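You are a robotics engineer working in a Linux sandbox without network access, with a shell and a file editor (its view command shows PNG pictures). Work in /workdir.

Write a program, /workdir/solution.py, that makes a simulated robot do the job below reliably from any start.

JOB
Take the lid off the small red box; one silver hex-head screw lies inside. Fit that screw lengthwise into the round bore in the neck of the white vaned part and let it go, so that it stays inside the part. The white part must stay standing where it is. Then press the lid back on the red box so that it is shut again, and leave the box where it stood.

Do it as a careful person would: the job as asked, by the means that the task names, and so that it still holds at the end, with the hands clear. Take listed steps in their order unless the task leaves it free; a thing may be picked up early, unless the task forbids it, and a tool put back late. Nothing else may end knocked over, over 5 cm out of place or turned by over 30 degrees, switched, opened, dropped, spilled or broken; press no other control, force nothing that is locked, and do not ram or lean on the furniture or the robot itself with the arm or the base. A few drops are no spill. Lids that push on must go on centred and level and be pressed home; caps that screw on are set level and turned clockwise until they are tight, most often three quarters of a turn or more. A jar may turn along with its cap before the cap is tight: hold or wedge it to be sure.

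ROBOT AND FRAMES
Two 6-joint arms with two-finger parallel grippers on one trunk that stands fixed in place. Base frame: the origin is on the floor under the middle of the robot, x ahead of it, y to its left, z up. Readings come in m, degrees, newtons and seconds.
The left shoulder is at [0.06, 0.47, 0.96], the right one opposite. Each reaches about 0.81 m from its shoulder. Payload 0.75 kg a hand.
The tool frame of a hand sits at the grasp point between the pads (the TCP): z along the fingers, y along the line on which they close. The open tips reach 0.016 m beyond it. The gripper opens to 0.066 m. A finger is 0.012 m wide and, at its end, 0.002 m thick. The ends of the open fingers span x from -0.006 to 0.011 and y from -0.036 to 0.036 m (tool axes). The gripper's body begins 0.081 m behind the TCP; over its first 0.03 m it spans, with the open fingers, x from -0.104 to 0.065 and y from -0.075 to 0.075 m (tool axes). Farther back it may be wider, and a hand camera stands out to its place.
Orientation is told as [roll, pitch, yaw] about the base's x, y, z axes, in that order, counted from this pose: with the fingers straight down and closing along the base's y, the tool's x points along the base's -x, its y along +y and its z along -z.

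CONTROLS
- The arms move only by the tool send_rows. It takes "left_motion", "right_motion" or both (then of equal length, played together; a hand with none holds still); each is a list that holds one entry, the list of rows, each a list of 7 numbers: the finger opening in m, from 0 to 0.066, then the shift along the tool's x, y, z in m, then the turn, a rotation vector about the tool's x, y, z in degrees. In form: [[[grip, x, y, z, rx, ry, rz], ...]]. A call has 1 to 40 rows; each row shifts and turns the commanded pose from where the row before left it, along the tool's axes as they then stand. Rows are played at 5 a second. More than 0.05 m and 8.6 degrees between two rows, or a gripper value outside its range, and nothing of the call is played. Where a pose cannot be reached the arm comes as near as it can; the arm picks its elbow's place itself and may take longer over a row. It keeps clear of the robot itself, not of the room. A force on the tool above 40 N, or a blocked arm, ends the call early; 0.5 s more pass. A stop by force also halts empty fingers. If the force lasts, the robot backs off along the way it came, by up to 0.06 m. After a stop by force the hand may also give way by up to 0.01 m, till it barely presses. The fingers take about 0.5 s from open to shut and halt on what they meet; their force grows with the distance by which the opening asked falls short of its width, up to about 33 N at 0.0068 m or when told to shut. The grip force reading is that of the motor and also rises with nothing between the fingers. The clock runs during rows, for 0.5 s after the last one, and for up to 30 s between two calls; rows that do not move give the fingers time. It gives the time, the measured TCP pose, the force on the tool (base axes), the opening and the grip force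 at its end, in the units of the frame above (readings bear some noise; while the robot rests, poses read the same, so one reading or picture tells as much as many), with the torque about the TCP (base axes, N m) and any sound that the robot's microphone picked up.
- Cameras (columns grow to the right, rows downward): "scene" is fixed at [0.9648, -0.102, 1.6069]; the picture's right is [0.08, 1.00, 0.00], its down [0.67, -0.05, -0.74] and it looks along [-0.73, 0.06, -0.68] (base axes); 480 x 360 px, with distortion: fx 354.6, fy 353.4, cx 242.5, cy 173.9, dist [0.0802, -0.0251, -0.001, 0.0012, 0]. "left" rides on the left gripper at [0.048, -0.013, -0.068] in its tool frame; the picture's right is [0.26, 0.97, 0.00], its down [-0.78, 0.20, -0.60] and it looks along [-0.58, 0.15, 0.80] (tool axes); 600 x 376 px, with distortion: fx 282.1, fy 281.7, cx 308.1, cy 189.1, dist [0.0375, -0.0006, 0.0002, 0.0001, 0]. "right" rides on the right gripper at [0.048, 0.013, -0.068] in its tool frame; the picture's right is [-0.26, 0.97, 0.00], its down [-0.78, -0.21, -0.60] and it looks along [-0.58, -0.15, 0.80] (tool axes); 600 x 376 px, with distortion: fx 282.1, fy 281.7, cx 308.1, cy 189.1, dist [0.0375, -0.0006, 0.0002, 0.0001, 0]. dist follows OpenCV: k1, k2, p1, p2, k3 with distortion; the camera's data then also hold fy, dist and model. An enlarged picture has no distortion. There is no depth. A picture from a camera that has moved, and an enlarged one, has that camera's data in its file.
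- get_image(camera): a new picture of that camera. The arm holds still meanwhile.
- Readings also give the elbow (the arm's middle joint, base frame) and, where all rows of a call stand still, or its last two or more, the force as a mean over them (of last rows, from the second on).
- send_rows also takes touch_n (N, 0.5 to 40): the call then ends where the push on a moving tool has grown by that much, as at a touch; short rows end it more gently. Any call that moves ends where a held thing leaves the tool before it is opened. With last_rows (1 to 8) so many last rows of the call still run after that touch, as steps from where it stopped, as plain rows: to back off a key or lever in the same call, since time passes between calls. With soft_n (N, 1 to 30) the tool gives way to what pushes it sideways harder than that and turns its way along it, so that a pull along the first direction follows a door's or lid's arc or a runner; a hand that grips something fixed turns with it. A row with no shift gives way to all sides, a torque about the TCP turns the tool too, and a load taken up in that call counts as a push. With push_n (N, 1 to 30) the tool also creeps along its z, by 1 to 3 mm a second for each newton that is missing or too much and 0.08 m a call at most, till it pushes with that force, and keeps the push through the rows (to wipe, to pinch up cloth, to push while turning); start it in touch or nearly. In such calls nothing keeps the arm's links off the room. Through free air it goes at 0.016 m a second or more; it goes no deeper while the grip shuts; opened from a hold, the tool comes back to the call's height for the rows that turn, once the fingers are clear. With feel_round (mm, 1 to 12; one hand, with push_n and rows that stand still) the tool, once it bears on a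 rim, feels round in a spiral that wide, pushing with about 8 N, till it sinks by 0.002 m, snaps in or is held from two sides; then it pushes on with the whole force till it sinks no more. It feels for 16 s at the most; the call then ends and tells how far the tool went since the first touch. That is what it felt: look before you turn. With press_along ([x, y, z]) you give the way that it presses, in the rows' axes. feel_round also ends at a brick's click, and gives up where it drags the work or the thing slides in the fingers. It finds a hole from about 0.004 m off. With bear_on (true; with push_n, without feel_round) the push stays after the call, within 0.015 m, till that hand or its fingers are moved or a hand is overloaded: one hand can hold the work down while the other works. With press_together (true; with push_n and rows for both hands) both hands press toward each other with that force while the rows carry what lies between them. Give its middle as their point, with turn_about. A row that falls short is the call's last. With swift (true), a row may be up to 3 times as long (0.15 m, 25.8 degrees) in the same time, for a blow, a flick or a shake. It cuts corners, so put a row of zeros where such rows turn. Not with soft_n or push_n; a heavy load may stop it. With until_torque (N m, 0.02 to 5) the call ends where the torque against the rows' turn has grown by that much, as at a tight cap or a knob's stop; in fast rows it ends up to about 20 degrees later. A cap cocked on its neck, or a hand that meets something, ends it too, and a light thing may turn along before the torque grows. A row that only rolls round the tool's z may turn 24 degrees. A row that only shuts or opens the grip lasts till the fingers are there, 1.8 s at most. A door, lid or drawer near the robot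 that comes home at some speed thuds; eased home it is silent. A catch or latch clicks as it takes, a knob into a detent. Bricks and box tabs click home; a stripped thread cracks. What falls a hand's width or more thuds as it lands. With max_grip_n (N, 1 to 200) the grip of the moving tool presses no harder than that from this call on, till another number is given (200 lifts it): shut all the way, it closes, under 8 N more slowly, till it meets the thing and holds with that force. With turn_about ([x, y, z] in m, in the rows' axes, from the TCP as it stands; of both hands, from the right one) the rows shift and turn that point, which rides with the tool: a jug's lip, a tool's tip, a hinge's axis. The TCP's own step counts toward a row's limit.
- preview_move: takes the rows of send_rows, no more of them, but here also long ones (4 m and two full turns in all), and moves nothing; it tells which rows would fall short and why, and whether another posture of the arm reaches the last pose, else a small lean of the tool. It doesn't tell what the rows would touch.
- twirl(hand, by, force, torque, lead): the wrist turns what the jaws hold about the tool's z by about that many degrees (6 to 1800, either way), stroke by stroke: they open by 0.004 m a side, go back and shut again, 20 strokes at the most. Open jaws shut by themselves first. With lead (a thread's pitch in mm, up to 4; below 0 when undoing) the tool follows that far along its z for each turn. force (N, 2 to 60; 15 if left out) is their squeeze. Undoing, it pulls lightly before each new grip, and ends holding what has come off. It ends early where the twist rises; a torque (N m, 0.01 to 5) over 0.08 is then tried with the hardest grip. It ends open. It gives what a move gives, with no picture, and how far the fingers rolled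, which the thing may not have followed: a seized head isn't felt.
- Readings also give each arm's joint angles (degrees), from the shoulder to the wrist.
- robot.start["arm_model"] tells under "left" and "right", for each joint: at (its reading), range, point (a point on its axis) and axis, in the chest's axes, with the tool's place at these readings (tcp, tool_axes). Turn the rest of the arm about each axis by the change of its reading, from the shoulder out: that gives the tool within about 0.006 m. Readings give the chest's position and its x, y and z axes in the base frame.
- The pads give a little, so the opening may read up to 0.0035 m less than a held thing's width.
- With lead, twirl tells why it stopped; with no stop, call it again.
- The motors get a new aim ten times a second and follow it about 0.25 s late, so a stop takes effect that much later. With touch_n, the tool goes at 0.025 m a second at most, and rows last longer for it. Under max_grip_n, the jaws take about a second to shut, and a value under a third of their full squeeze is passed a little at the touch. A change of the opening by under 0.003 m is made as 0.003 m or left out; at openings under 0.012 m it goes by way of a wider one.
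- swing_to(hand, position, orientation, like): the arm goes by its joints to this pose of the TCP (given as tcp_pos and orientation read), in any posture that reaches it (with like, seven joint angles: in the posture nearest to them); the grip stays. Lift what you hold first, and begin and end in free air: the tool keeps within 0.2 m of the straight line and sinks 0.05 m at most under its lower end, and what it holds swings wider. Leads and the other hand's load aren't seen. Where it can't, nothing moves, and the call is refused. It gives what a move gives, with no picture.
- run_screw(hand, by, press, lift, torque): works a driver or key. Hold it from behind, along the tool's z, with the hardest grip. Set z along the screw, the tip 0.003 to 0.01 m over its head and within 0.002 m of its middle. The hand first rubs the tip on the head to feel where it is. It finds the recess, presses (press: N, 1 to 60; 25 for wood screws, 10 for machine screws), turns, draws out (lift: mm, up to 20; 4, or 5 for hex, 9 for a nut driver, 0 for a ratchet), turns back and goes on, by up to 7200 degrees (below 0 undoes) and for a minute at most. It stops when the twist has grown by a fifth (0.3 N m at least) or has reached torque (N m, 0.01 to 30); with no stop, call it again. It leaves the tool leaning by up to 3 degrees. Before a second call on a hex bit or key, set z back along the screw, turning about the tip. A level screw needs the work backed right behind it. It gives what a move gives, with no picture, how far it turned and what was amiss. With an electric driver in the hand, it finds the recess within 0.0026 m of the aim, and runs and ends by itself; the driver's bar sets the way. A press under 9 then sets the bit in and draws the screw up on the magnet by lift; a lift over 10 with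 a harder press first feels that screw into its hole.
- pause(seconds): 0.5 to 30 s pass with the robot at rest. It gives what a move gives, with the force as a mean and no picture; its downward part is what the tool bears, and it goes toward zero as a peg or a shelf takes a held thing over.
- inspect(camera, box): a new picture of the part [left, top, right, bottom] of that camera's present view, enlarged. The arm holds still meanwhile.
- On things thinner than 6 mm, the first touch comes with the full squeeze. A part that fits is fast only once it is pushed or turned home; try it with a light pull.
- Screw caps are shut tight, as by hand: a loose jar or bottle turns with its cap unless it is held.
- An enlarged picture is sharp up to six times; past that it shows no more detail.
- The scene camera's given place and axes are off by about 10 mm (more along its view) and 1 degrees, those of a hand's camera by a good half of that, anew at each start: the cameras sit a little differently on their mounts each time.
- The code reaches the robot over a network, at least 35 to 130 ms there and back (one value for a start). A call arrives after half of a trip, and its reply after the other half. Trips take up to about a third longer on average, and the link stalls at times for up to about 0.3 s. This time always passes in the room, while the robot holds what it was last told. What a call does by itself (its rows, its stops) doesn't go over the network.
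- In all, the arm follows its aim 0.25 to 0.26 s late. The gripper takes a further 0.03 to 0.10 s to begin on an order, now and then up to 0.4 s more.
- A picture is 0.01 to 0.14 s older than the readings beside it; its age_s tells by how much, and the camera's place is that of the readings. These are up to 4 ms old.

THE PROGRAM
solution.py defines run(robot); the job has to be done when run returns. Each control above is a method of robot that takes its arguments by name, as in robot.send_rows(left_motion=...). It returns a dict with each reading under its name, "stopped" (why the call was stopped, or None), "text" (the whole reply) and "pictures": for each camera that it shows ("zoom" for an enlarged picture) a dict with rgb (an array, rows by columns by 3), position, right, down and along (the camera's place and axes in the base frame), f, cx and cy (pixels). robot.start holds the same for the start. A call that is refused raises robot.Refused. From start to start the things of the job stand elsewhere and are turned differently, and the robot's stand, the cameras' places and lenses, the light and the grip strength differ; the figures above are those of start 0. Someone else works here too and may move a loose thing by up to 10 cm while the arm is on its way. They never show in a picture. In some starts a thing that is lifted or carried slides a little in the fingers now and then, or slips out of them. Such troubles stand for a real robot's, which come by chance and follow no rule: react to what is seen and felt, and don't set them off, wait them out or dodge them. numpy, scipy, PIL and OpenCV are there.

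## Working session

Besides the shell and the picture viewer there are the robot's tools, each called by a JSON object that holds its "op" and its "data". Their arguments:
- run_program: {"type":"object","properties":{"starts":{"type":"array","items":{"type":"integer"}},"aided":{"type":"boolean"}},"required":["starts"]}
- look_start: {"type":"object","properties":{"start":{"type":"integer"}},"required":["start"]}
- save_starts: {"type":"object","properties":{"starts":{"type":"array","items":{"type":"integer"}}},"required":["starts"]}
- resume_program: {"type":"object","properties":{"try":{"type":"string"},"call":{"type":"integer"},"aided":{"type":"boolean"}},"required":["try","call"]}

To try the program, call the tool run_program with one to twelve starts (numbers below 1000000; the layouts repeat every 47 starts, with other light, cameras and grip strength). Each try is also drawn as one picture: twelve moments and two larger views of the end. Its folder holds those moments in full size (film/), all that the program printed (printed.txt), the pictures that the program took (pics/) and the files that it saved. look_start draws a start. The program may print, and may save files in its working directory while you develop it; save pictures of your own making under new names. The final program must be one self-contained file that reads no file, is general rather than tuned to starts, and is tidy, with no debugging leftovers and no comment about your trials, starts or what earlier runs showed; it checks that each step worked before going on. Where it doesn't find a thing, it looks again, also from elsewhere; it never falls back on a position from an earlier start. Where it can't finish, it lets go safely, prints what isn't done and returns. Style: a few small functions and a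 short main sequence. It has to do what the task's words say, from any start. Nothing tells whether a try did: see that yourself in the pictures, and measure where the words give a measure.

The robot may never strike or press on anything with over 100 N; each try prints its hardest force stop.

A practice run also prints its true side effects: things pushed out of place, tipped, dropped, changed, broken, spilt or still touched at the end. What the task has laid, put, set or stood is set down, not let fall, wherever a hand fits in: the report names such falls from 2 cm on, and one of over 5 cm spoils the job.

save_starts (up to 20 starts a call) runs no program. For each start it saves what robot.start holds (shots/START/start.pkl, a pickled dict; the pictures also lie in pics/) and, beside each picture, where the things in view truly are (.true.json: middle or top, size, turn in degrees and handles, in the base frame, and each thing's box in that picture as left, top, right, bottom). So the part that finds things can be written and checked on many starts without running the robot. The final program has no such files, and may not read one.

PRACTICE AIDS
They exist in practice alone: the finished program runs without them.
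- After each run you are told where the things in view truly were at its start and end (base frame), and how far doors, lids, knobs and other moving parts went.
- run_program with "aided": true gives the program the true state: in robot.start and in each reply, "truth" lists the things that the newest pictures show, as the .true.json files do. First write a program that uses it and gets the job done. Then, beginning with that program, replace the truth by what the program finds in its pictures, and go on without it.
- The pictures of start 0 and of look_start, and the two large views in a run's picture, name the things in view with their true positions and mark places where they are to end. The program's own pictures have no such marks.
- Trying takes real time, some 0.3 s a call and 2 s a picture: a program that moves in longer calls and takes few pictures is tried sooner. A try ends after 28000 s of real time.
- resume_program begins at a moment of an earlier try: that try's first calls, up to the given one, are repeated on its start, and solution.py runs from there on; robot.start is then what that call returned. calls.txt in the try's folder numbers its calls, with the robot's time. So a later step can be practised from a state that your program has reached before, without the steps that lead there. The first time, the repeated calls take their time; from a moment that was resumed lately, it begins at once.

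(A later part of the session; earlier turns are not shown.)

```bash
cd /workdir && cat dev/src/b_see.py
```

```text
# ---------------------------------------------------------------- the red box and its lid

def slab(half_x, half_y, radius, heights):
    """The corners of an upright block with rounded vertical edges."""
    angles = np.linspace(0, np.pi / 2, 4)
    corner = np.c_[half_x + radius * (np.cos(angles) - 1), half_y + radius * (np.sin(angles) - 1)]
    return np.array([[sx * x, sy * y, z] for (x, y), sx, sy, z in product(corner, (1, -1), (1, -1), heights)])


OPEN_BOX = [np.vstack([slab(*BOX[:2] - inset, 0.008 - inset, [z]) for inset, z in
                       ((0.0011, 0.0015), (0, 0.009), (0, BOX[2] - 0.0022), (0.0022, BOX[2]))])]
LOOSE_LID = [slab(*LID[:2], 0.0016, (0, LID[2])), slab(*HANDLE[:2], 0.002, (LID[2], HANDLE[2] - 0.0005))]
SHUT_BOX = OPEN_BOX + [part + BOX[2] * Z for part in LOOSE_LID]


def redness(view):
    """How red each pixel is once the colour cast is taken out, and the mask of the red ones."""
    rgb = cv2.GaussianBlur(view.rgb, (0, 0), 0.7)
    plain = rgb[(rgb.max(2) < 1.7 * rgb.min(2)) & (rgb[..., 1] > 25)]
    if len(plain) > 500:
        rgb = rgb / np.median(plain / plain[:, 1:2], axis=0)
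    red = rgb[..., 0] - rgb[..., 1]
    mask = (red > 0.36 * rgb[..., 0]) & (red > 14) & (rgb[..., 0] > 1.15 * rgb[..., 2])
    return red, cv2.morphologyEx(mask.astype(np.uint8), cv2.MORPH_OPEN, np.ones((3, 3), np.uint8))


def red_patches(view, hidden=()):
    """Each sizeable red patch: its convex hull, and those points of its outline that are true edges."""
    (red, mask), clear, patches = redness(view), view.clear(hidden), []
    legible = clear & (cv2.erode(cv2.blur(view.rgb[..., 0], (3, 3)), np.ones((9, 9))) > 10)    # black may be red in shadow
    for contour in cv2.findContours(mask * clear, cv2.RETR_EXTERNAL, cv2.CHAIN_APPROX_NONE)[0]:
        if cv2.contourArea(contour) < 400:
            continue
        hull, pixels = cv2.convexHull(contour), contour[:, 0].astype(float)
        normals = -normals_of(np.roll(pixels, -3, 0) - np.roll(pixels, 3, 0))
        probes = pixels[:, None] + normals[:, None] * np.arange(-3, 3.1, 0.25)[:, None]
        levels = sample(red, probes)
        inside = np.clip((levels - levels[:, -1:]) / (levels[:, :1] - levels[:, -1:] + 1e-6), 0, 1).mean(1)
        edge = pixels + normals * (6.25 * inside - 2.58)[:, None]
        dent = np.array([cv2.pointPolygonTest(hull, tuple(p), True) for p in pixels])
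        good = (levels[:, 0] - levels[:, -1] > 14) & (sample(legible, probes[:, -1], 0) > 0) & (dent < 2)
        if good.sum() > 30:
            patches.append((hull[:, 0], edge[good][::1 + good.sum() // 150]))
    return patches


def outline_misses(view, camera, pixels, shape):
    """Signed distances in pixels from the red silhouette of a shape, seen from a camera pose in its frame."""
    def misses(part):
        corners = view.project(part, camera)
        hull = corners[cv2.convexHull(corners.astype(np.float32), returnPoints=False)[:, 0]]
        normals = normals_of(np.roll(hull, -1, 0) - hull)
        return (pixels @ normals.T - (hull * normals).sum(1)).max(1)

    return np.min([misses(part) for part in shape], 0)


def robust_fit(misses, x, spread, scales):
    guess = x
    for scale in scales:
        x = least_squares(lambda y: np.r_[misses(y), scale * np.tanh((y - guess) / spread / 3) * 3], x,
                          loss="cauchy", f_scale=scale, x_scale=spread, max_nfev=20).x
    return x


def fit_red(sightings, shape, pose):
    """Fit the place of a red thing together with the joint errors of the arms that saw it.
    Gives its pose, those errors, and by how many pixels the worst of the outlines misses."""
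    hands = list(dict.fromkeys(view.hand for view, _ in sightings))
    errors = lambda x: dict(zip(hands, x[3:].reshape(-1, 6)))
    place = lambda x: standing(*x[:3], pose[2, 3])

    def misses(x):
        return [outline_misses(view, inv(place(x)) @ view.hand.fk(view.q + errors(x)[view.hand]) @ view.hand.camera,
                               pixels, shape) for view, pixels in sightings]

    x = robust_fit(lambda x: np.concatenate(misses(x)), np.r_[pose[:2, 3], yaw_of(pose), np.ravel([h.usual_error for h in hands])],
                   np.r_[0.03, 0.03, 15, [0.02] * 6 * len(hands)], (20, 5, 2, 0.7))
    return place(x), errors(x), max(np.percentile(np.abs(m), 70) for m in misses(x))


def recognise(view, shape, near=None, hidden=()):
    """The pose, joint errors and edge points of the red patch that has this shape; None if there is none."""
    corners, fits, leeway = np.vstack(shape), [], 0.055 if view.hand.usual_error.any() else 0.12
    for hull, pixels in red_patches(view, hidden):
        middle = view.onto([(hull.min(0) + hull.max(0)) / 2], TABLE + corners[:, 2].mean())[0]
        if norm(middle - (view.pose if near is None else near)[:3, 3]) > (0.8 if near is None else 0.16):
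            continue
        guesses = [standing(*middle[:2], yaw + (0 if near is None else yaw_of(near))) for yaw in (0, 60, -60)]
        for guess in guesses if near is None else [near] + guesses:
            pose, errors, miss = fit_red([(view, pixels)], shape, guess)
            seen = view.project(apply(pose, corners), view.hand.fk(view.q + errors[view.hand]) @ view.hand.camera)
            share = cv2.contourArea(hull) / cv2.contourArea(cv2.convexHull(seen.astype(np.float32)))
            if miss < 1.2 and 0.6 < share < 1.15 and np.abs(errors[view.hand] - view.hand.usual_error).max() < leeway:
                fits.append((miss, pose, errors[view.hand], pixels))
                if miss < 0.5:
                    break
    return min(fits, key=lambda fit: fit[0])[1:] if fits else None


def fit_held_lid(view, expected):
    """The lid's pose in the frame of the hand that holds it."""
    patches = red_patches(view)
    if not patches:
        raise Trouble("the lid is not in the hand")
    pixels = max(patches, key=lambda patch: cv2.contourArea(patch[0]))[1]
    grasp = frame(position=HANDLE[2] / 2 * Z)
    place = lambda x: expected @ grasp @ frame(cv2.Rodrigues(x[3:])[0], x[:3]) @ inv(grasp)
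    misses = lambda x: outline_misses(view, inv(place(x)) @ view.hand.camera, pixels, LOOSE_LID[:1])
    x = robust_fit(misses, np.zeros(6), np.array([0.004, 0.003, 0.004, 0.04, 0.08, 0.08]), (20, 5, 2, 0.7))
    note("held lid", x[:3] * 1e3, np.degrees(x[3:]), np.percentile(np.abs(misses(x)), [50, 70, 90]))  # dbg
    if np.median(np.abs(misses(x))) > 1.5:
        raise Trouble("the lid is not in the hand")
    return place(x)


def fit_lid_on_rim(view, box, hidden, shifts=((0, 0),)):
    """Where a view shows the box, and how the loose lid on its rim is shifted and turned; None if it does not tell."""
    camera = lambda x: frame(cv2.Rodrigues(x[6:])[0], x[3:6]) @ inv(box) @ view.pose
    shape = lambda x: OPEN_BOX + [apply(standing(*x[:3], BOX[2]), part) for part in LOOSE_LID]
    fits, spread = [], np.array([0.005, 0.005, 1, 0.02, 0.02, 0.002, 0.005, 0.005, 0.1])
    for (_, pixels), shift in product(red_patches(view, hidden), shifts):
        misses = lambda x: outline_misses(view, camera(x), pixels, shape(x))
        x = robust_fit(misses, np.r_[shift, np.zeros(7)], spread, (20, 5, 2, 0.7))
        miss = np.percentile(np.abs(misses(x)), 80)
        note("   rim", x[:2] * 1e3, round(x[2], 1), x[3:6] * 1e3, np.degrees(x[6:]), len(pixels), round(miss, 2), true_offset(box))  # dbg
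        if len(pixels) > 70 and miss < 1 and norm(x[3:5]) < 0.04 and abs(x[5]) < 0.007:
            fits.append((miss, levelled(view.pose @ inv(camera(x))), standing(*x[:3], 0)))
    return min(fits, key=lambda fit: fit[0])[1:] if fits else None


def head_sign(view, light, screw):
    """How much broader a streak is at its +y end than at its -y end."""
    middle, axis = apply(screw, HEAD / 2 * Z), screw[:3, 1]
    across = np.cross(axis, view.pose[:3, 3] - middle)
    line = middle + np.outer(np.linspace(-0.012, 0.012, 49), across / norm(across))

    def breadth(end):
        profile = sample(light, view.project(line + end * np.linspace(0.021, 0.028, 15)[:, None, None] * axis)).mean(0)
        profile = np.maximum(profile - np.percentile(profile, 25), 1e-3)
        return profile.sum() / profile.max()

    return breadth(1) - breadth(-1)


def find_screw(view, floor, mask):
    """The pose of the bright, screw-sized streak within a mask, lying at this height; its head is toward +y."""
    light = cv2.GaussianBlur(view.rgb.min(2), (0, 0), 0.8)
    ground = cv2.morphologyEx(cv2.GaussianBlur(light, (0, 0), 1.5), cv2.MORPH_OPEN, np.ones((17, 17)))
    bright = ((light > 1.25 * ground + 22) & mask).astype(np.uint8)
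    labels = cv2.connectedComponents(cv2.morphologyEx(bright, cv2.MORPH_CLOSE, np.ones((4, 4))))[1]
    found = []
    for pixels in (np.argwhere(labels == label)[:, ::-1] for label in np.flatnonzero(np.bincount(labels.ravel()) > 80)[1:]):
        points = view.onto(pixels, floor + HEAD / 2)[:, :2]
        axes = np.linalg.svd(points - points.mean(0), full_matrices=False)[2]
        along, across = axes @ points.T
        (low, high), breadth = np.percentile(along, [0.5, 99.5]), np.ptp(np.percentile(across, [10, 90]))
        note("   streak", round(high - low, 4), round(breadth, 4), len(points))  # dbg
        yaw = np.degrees(np.arctan2(-axes[0, 0], axes[0, 1]))
        screw = standing(*np.array([(low + high) / 2, np.median(across)]) @ axes, yaw, floor)
        beyond = view.project(apply(screw, [[0, end * ((high - low) / 2 + 0.002), HEAD / 2] for end in (1, -1)]))
        if 0.042 < high - low < 0.068 and 0.0025 < breadth < 0.012 and (high - low > 0.052 or sample(mask, beyond, 0).all()):
            note("   head", round(head_sign(view, light, screw), 2))  # dbg
            found.append((light[pixels[:, 1], pixels[:, 0]].sum(), screw @ frame(turn(Z, 180 * (head_sign(view, light, screw) < 0)))))
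    return max(found, key=lambda item: item[0])[1] if found else None


# ---------------------------------------------------------------- the white part and the bench

def circle(radius, z, count=36):
    angles = np.linspace(0, 2 * np.pi, count, endpoint=False)
    return np.c_[radius * np.cos(angles), radius * np.sin(angles), np.full(count, z)]


PART = [np.vstack([circle(radius + 0.005, z) for z in heights]) for radius, heights in ((FOOT, (-0.16, -0.085)), (NECK, (-0.085, 0)))]


def grid(low, high, gap):
    xs, ys = np.meshgrid(np.arange(low[0], high[0], gap), np.arange(low[1], high[1], gap), indexing="ij")
    return np.dstack([xs, ys, np.zeros_like(xs)])


def spot_mouth(view, around, span, hidden):
    """The likeliest place of the white part's mouth in a view, and how well it stands out there."""
    places, clear = grid(around[:2] - span, around[:2] + span, 0.003).reshape(-1, 1, 3), view.clear(hidden)
    places = places[sample(clear, view.project(places[:, 0] + PART_TOP * Z), 0) > 0]
    if len(places) == 0:
        return around, 0
    light = np.log(cv2.GaussianBlur(view.rgb.min(2), (0, 0), 1.2) + 15)
    light = np.where(clear, light - np.median(light[clear]), 0)
    ring = lambda image, radius, z: sample(image, view.project(places + circle(radius, z, 16)))
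    rim = ring(light, (NECK + BORE) / 2, PART_TOP)
    edges = sum(np.minimum(rim - ring(light, radius, PART_TOP), 0.4).mean(1) for radius in (BORE - 0.005, NECK + 0.005))
    foot = np.median(ring(light, 0.035, TABLE + 0.075) + 1 - ring(clear, 0.035, TABLE + 0.075), 1)
    score = edges * np.maximum(np.minimum(np.median(rim, 1), foot + 0.4), 0)
    return places[score.argmax(), 0] + PART_TOP * Z, score.max()


def find_mouth(view, around, span, hidden=()):
    """The middle of the bore's mouth, from the two edges of its bright rim; None if it does not show.
    The dark castings have the same shape, so a mouth in a new place counts only if its rim is white."""
    def contour(x):
        pixels = [view.project(x + circle(radius, 0, 60)) for radius in (BORE, NECK)]
        normals = [side * normals_of(np.roll(p, -1, 0) - np.roll(p, 1, 0)) for p, side in zip(pixels, (-1, 1))]
        return np.vstack(pixels), np.vstack(normals)

    mouth, score = spot_mouth(view, around, span, hidden)
    if score < 0.05:
        span < 0.2 and note("   no mouth", round(score, 2))  # dbg
        return None
    mouth, share = fit_edges(view.grey, view.clear(hidden), contour, mouth, np.array([0.02, 0.02, 0.008]))
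    white = np.median(sample(view.rgb.min(2), view.project(mouth + circle((NECK + BORE) / 2, 0)))) > view.hand.white
    note("   mouth", mouth * 1e3, round(score, 2), round(share, 2), white)  # dbg
    likely = norm((mouth - around)[:2]) < 0.022 or (white and score > 0.15 and share > 0.45)
    return mouth if likely and share > 0.36 and abs(mouth[2] - PART_TOP) < 0.025 else None


def mouth_is_clear(view, mouth):
    """Whether a view shows next to no sharp edges within the bore's mouth."""
    points = grid((-BORE, -BORE), (BORE, BORE), 0.001).reshape(-1, 3)
    pixels = view.project(mouth + points[norm(points, axis=1) < BORE - 0.004])
    edges = np.hypot(*np.gradient(np.log(view.grey + 20))) * view.clear()
    note("   clutter", [int((sample(edges, pixels) > t).sum()) for t in (0.03, 0.05, 0.08, 0.12)])  # dbg
    return (sample(edges, pixels) > 0.08).sum() < 50


CELL = 0.005
BENCH = grid((0.1, -0.6), (0.8, 0.65), CELL) + TABLE * Z


def bare_bench(view, seeds, box):
    """Which cells of BENCH a view shows as the smooth surface that runs round the seed points, or as the box."""
    soft = cv2.GaussianBlur(np.log(view.grey + 20), (0, 0), 1.2)
    smooth = (np.hypot(*np.gradient(soft)) < 0.012) & view.clear()
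    labels = cv2.connectedComponents(cv2.erode(smooth.astype(np.uint8), np.ones((3, 3))))[1]
    votes = np.bincount(sample(labels, view.project(seeds), 0).astype(int))
    bench = np.isin(labels, [label for label in np.flatnonzero(votes >= 6) if label]) | view.covered(box) & view.clear()
    return sample(cv2.dilate(bench.astype(np.uint8), np.ones((7, 7))), view.project(BENCH), 0) > 0


def map_bench(views, box, mouth):
    """Two maps of distances: to whatever is not bare bench, and to the large unknown things that stand on it."""
    seeds = np.vstack([box[:3, 3] + circle(0.08, 0), [p for p in circle(0.07, TABLE) + mouth * [1, 1, 0] if p[0] > mouth[0]]])
    bare = np.any([bare_bench(view, seeds, apply(box, np.vstack(SHUT_BOX))) for view in views], 0)
    wider_than = lambda mask, size: cv2.morphologyEx(mask.astype(np.uint8), cv2.MORPH_OPEN, cv2.getStructuringElement(
        cv2.MORPH_ELLIPSE, (int(size / CELL),) * 2)) > 0
    taken = wider_than(~bare, 0.016)
    tall = wider_than(taken & (np.cumsum(bare, 0) > 4) & (norm(BENCH[..., :2] - mouth[:2], axis=2) > 0.08), 0.056)
    return [CELL * distance_transform_edt(~mask) for mask in (taken, tall)]


def overview(picture):
    """The brightness of the scene camera's picture over the cells of BENCH, at the height of the white part's vanes."""
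    K = np.array([[picture["f"], 0, picture["cx"]], [0, picture.get("fy", picture["f"]), picture["cy"]], [0, 0, 1]])
    points = apply(inv(camera_pose(picture)), BENCH.reshape(-1, 3) + 0.08 * Z)
    pixels = cv2.projectPoints(points, np.zeros(3), np.zeros(3), K, np.array(picture.get("dist", [0.0] * 5)))[0]
    return sample(cv2.GaussianBlur(picture["rgb"].min(2), (0, 0), 1), pixels.reshape(*BENCH.shape[:2], 2))


def lookup(distances, points):
    return map_coordinates(distances, ((points[:, :2] - BENCH[0, 0, :2]) / CELL).T, order=0, mode="nearest")


# ---------------------------------------------------------------- calibration

FINGER_EDGES = np.array([[[17.5, 22.35, -30], [7.98, 2.14, 17.19]], [[7.98, -0.07, 17.19], [-1.85, -0.07, 17.19]],
                         [[-1.85, -0.07, 17.19], [-22.52, 5.62, -40]]]) / 1000


def calibrate_camera(hand, views):
    """Find how the camera really sits on the hand, from the silhouette of the open fingers, and what it shows as white."""
    view, grey = views[0], np.max([v.grey for v in views], 0)
    points, ahead = [], []
    for side, ((a, b), count) in product((1, -1), zip(FINGER_EDGES + Y * OPEN / 2, (20, 6, 20))):
        line = np.linspace(a, b, count + 2)[1:-1] * [1, side, 1]
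        points += list(line)
        ahead += list(line - side * 0.01 * (b - a) * [1, side, 1])
    camera = lambda x: shifted(hand.mount, x[:3]) @ frame(cv2.Rodrigues(x[3:])[0])

    def contour(x):
        pixels = view.project(points, camera(x))
        return pixels, normals_of(view.project(ahead, camera(x)) - pixels)

    shifts = np.array(list(product(np.arange(-0.018, 0.0181, 0.0015), repeat=3)))
    pixels, normals = view.project(points - shifts[:, None], hand.mount), contour(np.zeros(6))[1]
    soft = cv2.GaussianBlur(np.log(grey + 10), (0, 0), 1.5)
    rise = np.clip(sample(soft, pixels + 2 * normals) - sample(soft, pixels - 2 * normals), -0.1, 0.4)
    x, share = fit_edges(grey, view.valid, contour, np.r_[shifts[rise.mean(1).argmax()], 0, 0, 0], np.repeat([0.005, 0.006], 3))
    if share < 0.4:
        raise Trouble(f"the {hand.name} camera does not show its fingers")
    hand.camera = camera(x)
    hand.white = min(1.73 * np.median([np.median(v.rgb.min(2)[v.clear()]) for v in views]) + 11, 205)
```

```bash
cd /workdir && cat dev/src/d_plan.py
```

```text
# ---------------------------------------------------------------- choosing poses

def planned(cell, plan, complaint):
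    """What plan() finds once the empty hands are parked, if need be with narrower margins."""
    for hand in sorted(cell.hands, key=lambda hand: -hand.pose[2, 3]):
        if hand.thing is None:
            park(cell, hand)
    if cell.stirred:
        find_part(cell, first(hand for hand in cell.hands if hand.thing is None), overhead(cell.mouth))
    for cell.caution in (1, 0.6, 0.3):
        found = plan()
        cell.caution < 1 and note("    caution", cell.caution, complaint)  # dbg
        cell.caution = 1
        if found is not None:
            return found
    raise Trouble(complaint)


def lid_on(box):
    return shifted(box, BOX[2] * Z)


def handle_grips(cell, hands, *lids):
    """The hands, with grips in the lid's frame, that can pinch its handle at all these poses; the most upright first."""
    for lean, hand, roll in product((0, 12, -12, 24, -24, 34, -34), hands, (0, 180)):
        rotation = pointing(0, lean, roll)
        grip = tip_at(rotation, 0.0135 * Z + 0.008 * rotation[:, 2])
        if all(handle_posture(cell, hand, lid, grip) is not None for lid in lids):
            yield hand, grip


def carrier(cell, *lids):
    return first(handle_grips(cell, cell.nearest_first(lids[0]), *lids))


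def handle_posture(cell, hand, lid, grip):
    """The posture for a grip on the handle, if the lid can also be looked at from just behind it."""
    pose = lid @ grip
    if cell.posture(hand, view_pose(hand, pose[:3, :3], lid[:3, 3] + 0.01 * Z * np.sign(TABLE + 0.02 - lid[2, 3]), 0.17), OPEN) is None:
        return None
    return cell.posture(hand, pose, OPEN, tips=False)


def wall_push(cell, hand, box, beside):
    """A pose in the box's frame that sets the lower fingertip on an end wall under the lid, and the wall's inward normal."""
    for (lean, roll), skew, end, side in product(((70, 90), (66, 68), (62, 45)), (0, 15, -15, 28, -28), (1, -1), (1, -1)):
        rotation, inward = pointing(-90 * end + skew, lean, side * roll), -end * Y
        lower_finger = -np.sign(rotation[2, 1]) * NARROW / 2 * rotation[:, 1]
        push = tip_at(rotation, -inward * (BOX[1] + 0.003) + 0.04 * Z - lower_finger)
        poses = [box @ shifted(push, -0.012 * inward), view_pose(hand, (box @ push)[:3, :3], apply(box, 0.035 * Z), 0.22), box @ push]
        if hand.reaches(poses[2], 0.56) and all(cell.posture(hand, pose, width, 0.014, False, beside) is not None
                                                 for pose, width in zip(poses, (NARROW, OPEN, NARROW))):
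            return push, inward
    return None


def wall_gap(points):
    """How far points in the box's frame keep inside its walls."""
    low = points[points[:, 2] < BOX[2] + 0.002]
    return (BOX[:2] - WALL - np.abs(low[:, :2])).min()


def screw_grips(screw, box):
    """Ways to pinch a lying screw by its shank, as tool poses in its frame; the best first.
    Open fingers may nudge a wall, but once shut they have to fit into the box."""
    ways, centred = [], 0 if box is None else np.clip(np.degrees(np.arctan((inv(screw) @ box)[0, 3] / 0.05)), -27, 27)
    sides, fingers = np.linspace(centred, 0, int(abs(centred) / 4) + 1), [finger_points(width) for width in (PINCH, 0.01)]
    for along, lean, roll, side in product((-0.015, -0.008, 0), (0, 8, -8, 16, -16, 24, -24), (0, 180), sides):
        rotation = turn(Y, side) @ pointing(90, lean, roll)
        grip = tip_at(rotation, along * Y + (0.0085 + 0.0015 * abs(side) / 20) * Z + 0.0075 * rotation[:, 2])
        wide, shut = (1 if box is None else wall_gap(apply(inv(box) @ screw @ grip, points)) for points in fingers)
        if shut > -0.004:
            ways.append((min(wide, 0.002) + 2 * min(shut, 0) - 0.3 * along - 0.00002 * abs(lean - 8), grip))
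    return [grip for _, grip in sorted(ways, key=lambda way: -way[0])]


def insertion(cell, hand, grip):
    """A tool pose, counted from the mouth, that holds a screw so gripped head first in the bore; else None."""
    at = lambda pose: shifted(pose, cell.mouth)
    for depth, tilt, skew in product((0.028, 0.02, 0.012), (0, 8, 16), (20, -20, 40, -40, 0, 60, -60, 80, -80)):
        upright = frame(turn(X, tilt - 90), (SCREW / 2 - depth) * Z) @ shifted(grip, -HEAD / 2 * Z)
        heading = np.degrees(np.arctan2(upright[1, 2], upright[0, 2]))
        pose = frame(turn(Z, hand.azimuth(cell.mouth) + skew - heading)) @ upright
        poses = [at(shifted(pose, (depth + 0.015) * Z)), mouth_view(hand, pose, cell.mouth)]
        if (pose[2, 2] < 0.01 and all(map(hand.reaches, poses)) and cell.posture(hand, at(pose), NARROW, 0.005) is not None
                and all(cell.posture(hand, p, PINCH) is not None for p in poses)):
            return pose
    return None


def mouth_view(hand, pose, mouth):
    """The pose, turned like the given one or tipped down from it, from which the mouth is looked at."""
    across = np.cross(Z, pose[:3, 2])
    rotation = turn(across / norm(across), max(lean_of(pose) - (68 if pose[2, 0] > 0 else 35), 0)) @ pose[:3, :3]
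    return view_pose(hand, rotation, mouth, 0.18, True)


def screw_plan(cell, screw, box, onward=True):
    """A hand and a grip with which it can take the screw and, if so asked, put it into the bore; else None."""
    for grip, hand in product(screw_grips(screw, box), cell.nearest_first(screw)):
        pose = screw @ grip
        target = screw[:3, 3] if box is None else apply(box, 0.035 * Z)
        poses = [backed(pose, 0.06), view_pose(hand, pose[:3, :3], target, 0.17)]
        if (all(map(hand.reaches, poses)) and cell.posture(hand, pose, PINCH, 0.012, tips=False) is not None
                and all(cell.posture(hand, p, OPEN) is not None for p in poses)
                and (box is not None or cell.red_gap(apply(pose, tool_points(PINCH))) > 0.002)
                and (not onward or insertion(cell, hand, grip) is not None)):
            return hand, grip
    return None


def shutting_plan(cell):
    """A hand and a grip that bring the lid from the bench onto the box, and the lid's pose as that grip counts it."""
    grips, lid = list(handle_grips(cell, cell.nearest_first(cell.box), lid_on(cell.box))), aligned(cell.lid, cell.box)
    choices = sorted(product(grips, (0, 180)), key=lambda choice: round(lean_of(choice[0][1]) + choice[1] / 10))
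    plans = ((hand, grip, lid @ frame(turn(Z, twist))) for (hand, grip), twist in choices)
    return first((hand, grip, pose) for hand, grip, pose in plans if handle_posture(cell, hand, pose, grip) is not None)


def can_go_on(cell, lifter, grip, box):
    """Whether, with the box at this pose, the lid can be held and laid aside, and the screw be brought to the bore."""
    return (cell.posture(lifter, lid_on(box) @ grip, OPEN, tips=False) is not None
            and first(bare_spots(cell, lifter, grip, box, 0.03 * cell.caution, 0.18 / cell.caution)) is not None
            and all(screw_plan(cell, box @ frame(position=(x, 0.012, FLOOR)), box) for x in (-0.012, 0.012)))


def opening_plan(cell, box):
    """For the box at this pose: the hand that takes the handle, its grip, and the other hand's push on the wall."""
    for lifter, grip in handle_grips(cell, cell.nearest_first(box), lid_on(box)):
        if lean_of(grip) > 13 / cell.caution:
            break
        holder = cell.other(lifter)
        push = wall_push(cell, holder, box, cell.beside(holder, lifter.posture(lid_on(box) @ grip)))
        if push and all(can_go_on(cell, lifter, grip, box @ frame(position=shove * push[1])) for shove in (0, 0.018)):
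            return lifter, grip, *push
    return None


def places_round(pose, gap, yaws):
    """Poses on the bench, in the order of how far they are shifted and turned from this one."""
    shifts = np.arange(-0.24, 0.241, gap)
    moves = sorted(product(shifts, shifts, yaws), key=lambda move: np.hypot(*move[:2]) + abs(move[2]) / 700)
    return (standing(pose[0, 3] + dx, pose[1, 3] + dy, yaw_of(pose) + yaw) for dx, dy, yaw in moves)


def way_is_bare(cell, place):
    """Whether the box can go straight to a place over bare bench."""
    clear = lambda points: cell.room_for(points, 0.004, 0.008) and (cell.lid is None or from_block(points, cell.lid, LID_BLOCK) > 0.006)
    return all(clear(apply(pose, POINTS["lid"])) for pose in steps(cell.box, place, 0.03, 30)[::-1])


def can_carry(cell, place):
    return way_is_bare(cell, place) and carrier(cell, lid_on(place), lid_on(cell.box))


def sliding_plan(cell, screw):
    """A place for the open box at which the screw in it can be taken, and a hand and a grip on a wall to slide it there."""
    places = (place for place in places_round(cell.box, 0.03, (0, 25, -25, 50, -50)) if way_is_bare(cell, place))
    for place in islice(places, 1, 120):
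        if screw_plan(cell, place @ inv(cell.box) @ screw, place, cell.caution == 1):
            for lean, hand, yaw, roll in product((0, 15, -15, 30, -30), cell.nearest_first(place), (90, 270, 0, 180), (0, 180)):
                grip = tip_at(pointing(yaw, lean, roll), turn(Z, yaw) @ Y * (BOX - WALL / 2) - 0.012 * Z)
                if all(handle_posture(cell, hand, lid_on(box), grip) is not None for box in (cell.box, place)):
                    return place, hand, grip
    return None


def working_place(cell):
    """The nearest place to which the box can be carried so that both hands can work on it."""
    places = places_round(cell.box if cell.home is None else cell.home, 0.03, (0, 20, -20, 40, -40, 60, -60, 80, -80))
    return first(place for place in places if can_carry(cell, place) and opening_plan(cell, place))


def home_place(cell):
    """Where the box first stood, or the nearest place to that; the box's own pose if it is as good as there."""
    near = lambda place: distance(place, cell.home) < 0.004 / cell.caution ** 3
    for place in takewhile(near, places_round(cell.home, 0.012, (0, 12, -12))):
        if distance(place, cell.box) < 0.01 and abs(yaw_of(inv(cell.box) @ place)) < 6:
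            return cell.box
        if can_carry(cell, place):
            return place
    return None


def bare_spots(cell, hand, grip, box, margin, within):
    """Places so near the box, and by a margin off the white part, on which this hand can lay what it holds."""
    for spot in places_round(box, 0.02, (0, 30, -30, 60, -60, 90, -90)):
        points = apply(spot, POINTS[hand.thing or "lid"])
        if (distance(spot, box) < within and all(hand.reaches(backed(spot @ grip, by), 0.6 - margin / 3) for by in (0, 0.07))
                and cell.room_for(points, 0.008 * cell.caution, margin) and from_block(points, box, BOX) > 0.01 + 0.02 * cell.caution
                and (cell.lid is None or from_block(points, cell.lid, LID_BLOCK) > 0.01)
                and from_block(apply(spot @ grip, finger_points(OPEN)), box, BOX) > 0.01 + 0.012 * cell.caution):
            q = handle_posture(cell, hand, spot, grip)
            if q is not None and from_part(body(hand, q), cell.mouth) > margin and cell.gap(apply(spot @ grip, GRIPPER)) > margin / 2.5:
                yield spot


def resting_places(cell, hand):
    """Where to lay what a hand holds; first the places from which a hand can best go on with it."""
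    box = aligned(cell.box, hand.pose @ hand.hold)
    onward = list(handle_grips(cell, cell.nearest_first(box), lid_on(box)))
    for margin, within in (0.11, 0.2), (0.06, 0.2), (0.015, 0.2), (0.015, 1):
        spots = list(islice(bare_spots(cell, hand, inv(hand.hold), box, margin, within), 300))
        if hand.thing == "lid":
            yield from (spot for (taker, grip), spot in product(onward, spots) if handle_posture(cell, taker, spot, grip) is not None)
        else:
            yield from (spot for spot in spots if screw_plan(cell, spot, None))
    yield from spots
```

```bash
cd /workdir && cat dev/src/a_base.py
```

```text
"""Open the red box, drop its screw into the bore of the white part, and shut the box again."""
import re
from contextlib import suppress
from functools import cache, partial
from itertools import islice, product, takewhile

import cv2
import numpy as np
from numpy.linalg import inv, norm
from scipy.ndimage import distance_transform_edt, map_coordinates
from scipy.optimize import least_squares
from scipy.spatial import cKDTree
from scipy.spatial.transform import Rotation

TABLE = 0.78                          # height of the bench; all lengths in m
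BOX = np.array([0.0375, 0.055, 0.045])    # half width, half length, height
LID = np.array([0.0393, 0.0568, 0.0035])
HANDLE = np.array([0.005, 0.025, 0.020])
FLOOR, WALL = 0.004, 0.003            # thickness of the box's floor and walls
SCREW, HEAD = 0.058, 0.017            # the screw's length, and its head across the flats
PART_TOP = TABLE + 0.16
FOOT, NECK, BORE = 0.05, 0.029, 0.0215    # radii of the white part
OPEN, NARROW, PINCH = 0.066, 0.026, 0.02    # openings of the fingers
TIP = np.array([0.003, 0.0, 0.016])   # middle of the fingertips in the tool frame
X, Y, Z = np.eye(3)
DOWN = np.diag([-1.0, 1.0, -1.0])     # the tool's axes with the fingers straight down
STIFFNESS = np.degrees([2.9, 4.3, 4.5, 1.05, 0.95, 1.0])    # of the joints, in N m/rad


class Trouble(Exception):
    """A step did not work out; it may be tried again."""


def first(items):
    return next((item for item in items if item is not None), None)


# ---------------------------------------------------------------- geometry

def frame(rotation=np.eye(3), position=(0, 0, 0)):
    pose = np.eye(4)
    pose[:3, :3], pose[:3, 3] = rotation, position
    return pose


def turn(axis, degrees):
    return cv2.Rodrigues(np.radians(degrees) * np.asarray(axis, float))[0]


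def spin(rotation):
    return Rotation.from_matrix(rotation).as_rotvec()


def shifted(pose, by):
    return frame(pose[:3, :3], pose[:3, 3] + by)


def apply(pose, points):
    return np.asarray(points) @ pose[:3, :3].T + pose[:3, 3]


def standing(x, y, yaw=0.0, z=TABLE):
    return frame(turn(Z, yaw), (x, y, z))


def yaw_of(pose):
    return np.degrees(np.arctan2(pose[1, 0], pose[0, 0]))


def lean_of(pose):
    return np.degrees(np.arccos(-pose[2, 2]))


def levelled(pose):
    return standing(*pose[:2, 3], yaw_of(pose))


def aligned(pose, like):
    """The pose of a box or lid, given the half turn that brings it nearest to another pose."""
    return pose @ frame(turn(Z, 180 * round(yaw_of(inv(pose) @ like) / 180)))


def backed(pose, by):
    return shifted(pose, -by * pose[:3, 2])


def distance(a, b):
    return norm(a[:3, 3] - b[:3, 3])


def pointing(azimuth, lean, roll=0.0):
    """Tool axes with the fingers leaning out of the vertical toward an azimuth."""
    return turn(Z, azimuth) @ turn(Y, -lean) @ DOWN @ turn(Z, roll)


def tip_at(rotation, point):
    return frame(rotation, point - rotation @ TIP)


def between(a, b, share):
    w = spin(a[:3, :3].T @ b[:3, :3])
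    return frame(a[:3, :3] @ cv2.Rodrigues(w * share)[0], a[:3, 3] + share * (b[:3, 3] - a[:3, 3]))


def steps(a, b, length, degrees):
    angle = np.degrees(norm(spin(a[:3, :3].T @ b[:3, :3])))
    n = int(max(distance(a, b) / length, angle / degrees)) + 1
    return [between(a, b, (i + 1) / n) for i in range(n)]


def joint_steps(a, b, length):
    return list(np.linspace(a, b, int(np.abs(b - a).sum() / length) + 2)[1:])


# ---------------------------------------------------------------- the arms

class Hand:
    """One arm. q is what its motors read; pose is where the tool truly is, once calibrated."""

    def __init__(self, name, start, call):
        self.name, self.call = name, call
        model, joints = start["arm_model"][name], [0, 1, 3, 4, 5, 6]
        chest = frame(np.transpose(start["chest axes"]), start["chest position"])
        self.points = apply(chest, np.array(model["point"])[joints])
        axes = np.array(model["axis"])[joints] @ chest[:3, :3].T
        self.axes = axes / norm(axes, axis=1, keepdims=True)
        self.twists = np.zeros((6, 4, 4))
        self.twists[:, :3, :3] = np.cross(np.eye(3), self.axes[:, None])
        self.twists[:, :3, 3] = np.cross(self.points, self.axes)
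        self.rest = np.radians(model["at"])[joints]
        self.limits = np.radians(model["range"])[joints]
        self.tool = chest @ frame(Rotation.from_matrix(np.transpose(model["tool_axes"])).as_matrix(), model["tcp"])
        self.side = np.sign(self.points[1, 1])
        self.error = self.usual_error = np.zeros(6)
        self.thing, self.hold = None, frame()    # what the fingers hold, and its pose in the tool frame
        self.read(start)
        self.aim, self.grip = self.fk(self.q), OPEN
        self.mount = inv(self.aim) @ camera_pose(start["pictures"][name])
        self.camera, self.white = self.mount, 0

    def links(self, q):
        a = (q - self.rest)[:, None, None]
        links = np.eye(4) + np.sin(a) * self.twists + (1 - np.cos(a)) * (self.twists @ self.twists)
        for i in range(1, 6):
            links[i] = links[i - 1] @ links[i]
        return links

    def fk(self, q):
        return self.links(q)[5] @ self.tool

    def pivots(self, q):
        links = self.links(q)
        rotate = lambda v: np.einsum("nij,nj->ni", links[:, :3, :3], v)
        return rotate(self.points) + links[:, :3, 3], rotate(self.axes)

    def jacobian(self, q, point):
        points, axes = self.pivots(q)
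        return np.vstack([np.cross(axes, point - points).T, axes.T])

    def ik(self, goal, q):
        for _ in range(40):
            pose = self.fk(q)
            miss = np.r_[goal[:3, 3] - pose[:3, 3], spin(goal[:3, :3] @ pose[:3, :3].T)]
            if norm(miss) < 1e-5:
                break
            J = self.jacobian(q, pose[:3, 3])
            step = np.linalg.solve(J.T @ J + 1e-5 * np.eye(6), J.T @ miss)
            q = q + step * min(1, 0.4 / np.abs(step).max())
        return q

    def lags(self, q):
        """How far each joint rests from its command under the hand's weight, and trails it by friction."""
        load = self.jacobian(q, apply(self.fk(q), -0.13 * Z))[2]
        return (np.radians([0, 0.27, -0.38, 0, 0, 0] + [0, 3.6, 0, 6, 2.8, 0] * load),
                np.radians([0.21, 0.17, 0.54, 0.18, 0.3, 0.25] + [0, 2.26, 0, 3.2, 0, 0] * np.abs(load)))

    def reaches(self, goal, stretch=0.592):
        return 0.25 < norm(goal[:3, 3] - 0.2 * goal[:3, 2] - self.points[1]) < stretch

    def azimuth(self, point):
        return np.degrees(np.arctan2(point[1] - self.points[1, 1], point[0] - self.points[1, 0]))

    def posture(self, goal):
        """True joint angles for a pose, elbow up and forearm little rolled; None if there are none."""
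        if not self.reaches(goal):
            return None
        base = np.radians(self.azimuth(goal[:3, 3] - 0.2 * goal[:3, 2])) * self.axes[0, 2]
        for bend, roll in product((1.0, -0.5), (0, 2, -2)):
            q = self.ik(goal, np.array([base, 0.4, 1.4, 0, bend, roll]))
            if np.cos(q[3]) < 0:
                q[3:] = q[3] + np.pi, -q[4], q[5] + np.pi
            q = (q + np.pi) % (2 * np.pi) - np.pi
            if np.abs(self.fk(q) - goal).max() < 1e-3 and q[2] > 0.3:
                return q if np.all((self.limits - (q - self.usual_error)[:, None]) * [-1, 1] > 0.1) else None
        return None

    def read(self, reply):
        value = lambda key: reply[f"{self.name}_{key}"]
        rotation = Rotation.from_euler("xyz", value("orientation"), degrees=True).as_matrix() @ DOWN
        self.q = self.ik(frame(rotation, value("tcp_pos")), np.radians(np.delete(value("joint angles"), 2)))
        self.width = value("width")
        if self.width < 0.003:
            self.thing = None

    @property
    def angles(self):
        return self.q + self.error

    @property
    def pose(self):
        return self.fk(self.angles)

    @property
    def load(self):
        return apply(self.hold, POINTS[self.thing])

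    @property
    def command(self):
        return self.ik(self.aim, self.q)

    def settle(self, q):
        """Let the robot itself swing to these joint readings, if it will, so that the commanded pose is known again."""
        pose = self.fk(q)
        orientation = Rotation.from_matrix(pose[:3, :3] @ DOWN).as_euler("xyz", degrees=True)
        with suppress(Trouble):
            self.call("swing_to", hand=self.name, position=pose[:3, 3].tolist(), orientation=orientation.tolist(),
                      like=np.insert(np.degrees(q), 2, 0).tolist())
            self.aim = pose

    def play(self, path, **options):
        """Lead the commanded pose along a path of joint angles."""
        rows = []
        for q in np.clip(path, *(self.limits + [0.01, -0.01]).T):
            for pose in steps(self.aim, self.fk(q), 0.045, 8):
                step, self.aim = inv(self.aim) @ pose, pose
                rows.append([self.grip, *step[:3, 3].tolist(), *np.degrees(spin(step[:3, :3])).tolist()])
        for i in range(0, len(rows), 40):
            reply = self.call("send_rows", **{f"{self.name}_motion": [rows[i:i + 40]]}, **options)
            if reply["stopped"] or "out of reach" in reply["text"]:
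                self.aim = self.fk(self.q)
                raise Trouble(reply["stopped"] or f"the {self.name} arm fell short of its way")

    def move(self, goal, step=0.02, trim=0):
        """Go straight to a pose, leading each joint by its lag; then trim what is left, so many times."""
        q, lag, path = self.q, self.command - self.q, []
        for pose in steps(self.pose, goal, step, 250 * step):
            last, q = q, self.ik(pose, q + self.error) - self.error
            sag, friction = self.lags(q)
            lag = lag + np.clip(np.abs(q - last) / 7e-4, 0, 1) * (sag + friction * np.sign(q - last) - lag)
            path.append(q + lag)
        self.play(path)
        for _ in range(trim):
            if distance(self.pose, goal) < 0.0007:
                break
            miss, lag = q - self.q, self.command - self.q
            lead = np.where(miss > 0, np.maximum(lag, sag + 0.7 * friction), np.minimum(lag, sag - 0.7 * friction))
            self.play([np.where(np.abs(miss) > 5e-4, q + lead, self.q + lag)])

    def swing(self, postures):
        """Go by the joints through a close row of postures."""
        path, last = [], self.q
        for q in np.array(postures) - self.error:
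            sag, friction = self.lags(q)
            path.append(q + sag + friction * np.sign(q - last))
            last = q
        self.play(path)

    def pushing(self, force, point):
        """How far the command must lead the joints for the hand to exert this force at a point."""
        bend = self.jacobian(self.angles, point)[:3].T @ force / STIFFNESS
        sag, friction = self.lags(self.q)
        return bend + sag + friction * np.clip(bend / 0.005, -1, 1)

    def relax(self):
        self.play([self.q + self.lags(self.q)[0]])

    def jaws(self, width):
        if width != self.grip:
            self.grip = width
            self.play([self.command])

    def look(self):
        return View(self.call("get_image", camera=self.name)["pictures"][self.name], self)


# ---------------------------------------------------------------- pictures

def camera_pose(picture):
    axes = np.transpose([picture["right"], picture["down"], picture["along"]])
    return frame(Rotation.from_matrix(axes).as_matrix(), picture["position"])


class View:
    """A hand camera's picture, freed of distortion, with the joint angles at which it was taken."""

    def __init__(self, picture, hand):
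        f = picture["f"]
        self.K = np.array([[f, 0, picture["cx"]], [0, picture.get("fy", f), picture["cy"]], [0, 0, 1]])
        self.size = np.array(picture["rgb"].shape[1::-1])
        maps = cv2.initUndistortRectifyMap(self.K, np.array(picture.get("dist", [0.0] * 5)), None, self.K,
                                           self.size.tolist(), cv2.CV_32FC1)
        self.rgb = cv2.remap(picture["rgb"].astype(np.float32), *maps, cv2.INTER_LINEAR, borderMode=cv2.BORDER_REPLICATE)
        self.grey = cv2.GaussianBlur(self.rgb[..., 1], (0, 0), 0.7)
        self.valid = (np.min(maps, 0) > 2) & (maps[0] < self.size[0] - 3) & (maps[1] < self.size[1] - 3)
        self.hand, self.width = hand, hand.width
        self.q = hand.ik(camera_pose(picture) @ inv(hand.mount), hand.q)

    @property
    def pose(self):
        return self.hand.fk(self.q + self.hand.error) @ self.hand.camera

    def project(self, points, pose=None):
        p = apply(inv(self.pose if pose is None else pose), points) @ self.K.T
        return p[..., :2] / np.maximum(p[..., 2:], 0.005)

    def onto(self, pixels, z):
        """Where the rays of these pixels meet the level plane at height z."""
        pose = self.pose
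        rays = np.c_[pixels, np.ones(len(pixels))] @ (pose[:3, :3] @ inv(self.K)).T
        return pose[:3, 3] + rays * (z - pose[2, 3]) / np.minimum(rays[:, 2:], -1e-3)

    def covered(self, points, margin=2):
        """Mask of what a convex body, given by its points, covers of the picture."""
        mask, points = np.zeros(self.valid.shape, np.uint8), points[apply(inv(self.pose), points)[:, 2] > 0.015]
        if len(points) > 2:
            cv2.fillConvexPoly(mask, cv2.convexHull(self.project(points).astype(np.int32)), 1)
        return cv2.dilate(mask, np.ones((2 * margin + 1,) * 2)) > 0

    def clear(self, bodies=()):
        """Mask of the pixels that are hidden neither by this hand's fingers nor by the given bodies."""
        tool = self.pose @ inv(self.hand.camera)
        fingers = [self.covered(apply(tool, finger_points(self.width, [side]))) for side in (1, -1)]
        return self.valid & ~np.any(fingers + [self.covered(body, 6) for body in bodies], 0)


def sample(image, pixels, order=1):
    return map_coordinates(image.astype(np.float32), [pixels[..., 1], pixels[..., 0]], order=order)


def normals_of(tangents):
    return tangents[..., ::-1] * [1, -1] / (norm(tangents, axis=-1, keepdims=True) + 1e-9)


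def fit_edges(grey, usable, contour, x, spread):
    """Adjust x till a contour lies on dark-to-bright edges; gives x and the share of it that does."""
    guess = x
    for reach in (5, 3, 2):
        pixels, normals = contour(x)
        probes = pixels[:, None] + normals[:, None] * np.arange(-reach, reach + 0.1, 0.25)[:, None]
        rise = sample(grey, probes + 0.7 * normals[:, None]) - sample(grey, probes - 0.7 * normals[:, None])
        found = probes[np.arange(len(pixels)), rise.argmax(1)]
        good = (rise.max(1) > 4) & (sample(usable, probes, 0).min(1) > 0)
        misses = lambda y: ((contour(y)[0] - found) * normals).sum(1)[good]
        x = least_squares(lambda y: np.r_[misses(y), 0.5 * (y - guess) / spread], x,
                          loss="cauchy", f_scale=0.5, x_scale=spread, max_nfev=15).x
    return x, (np.abs(misses(x)) < 0.8).sum() / len(pixels)
```

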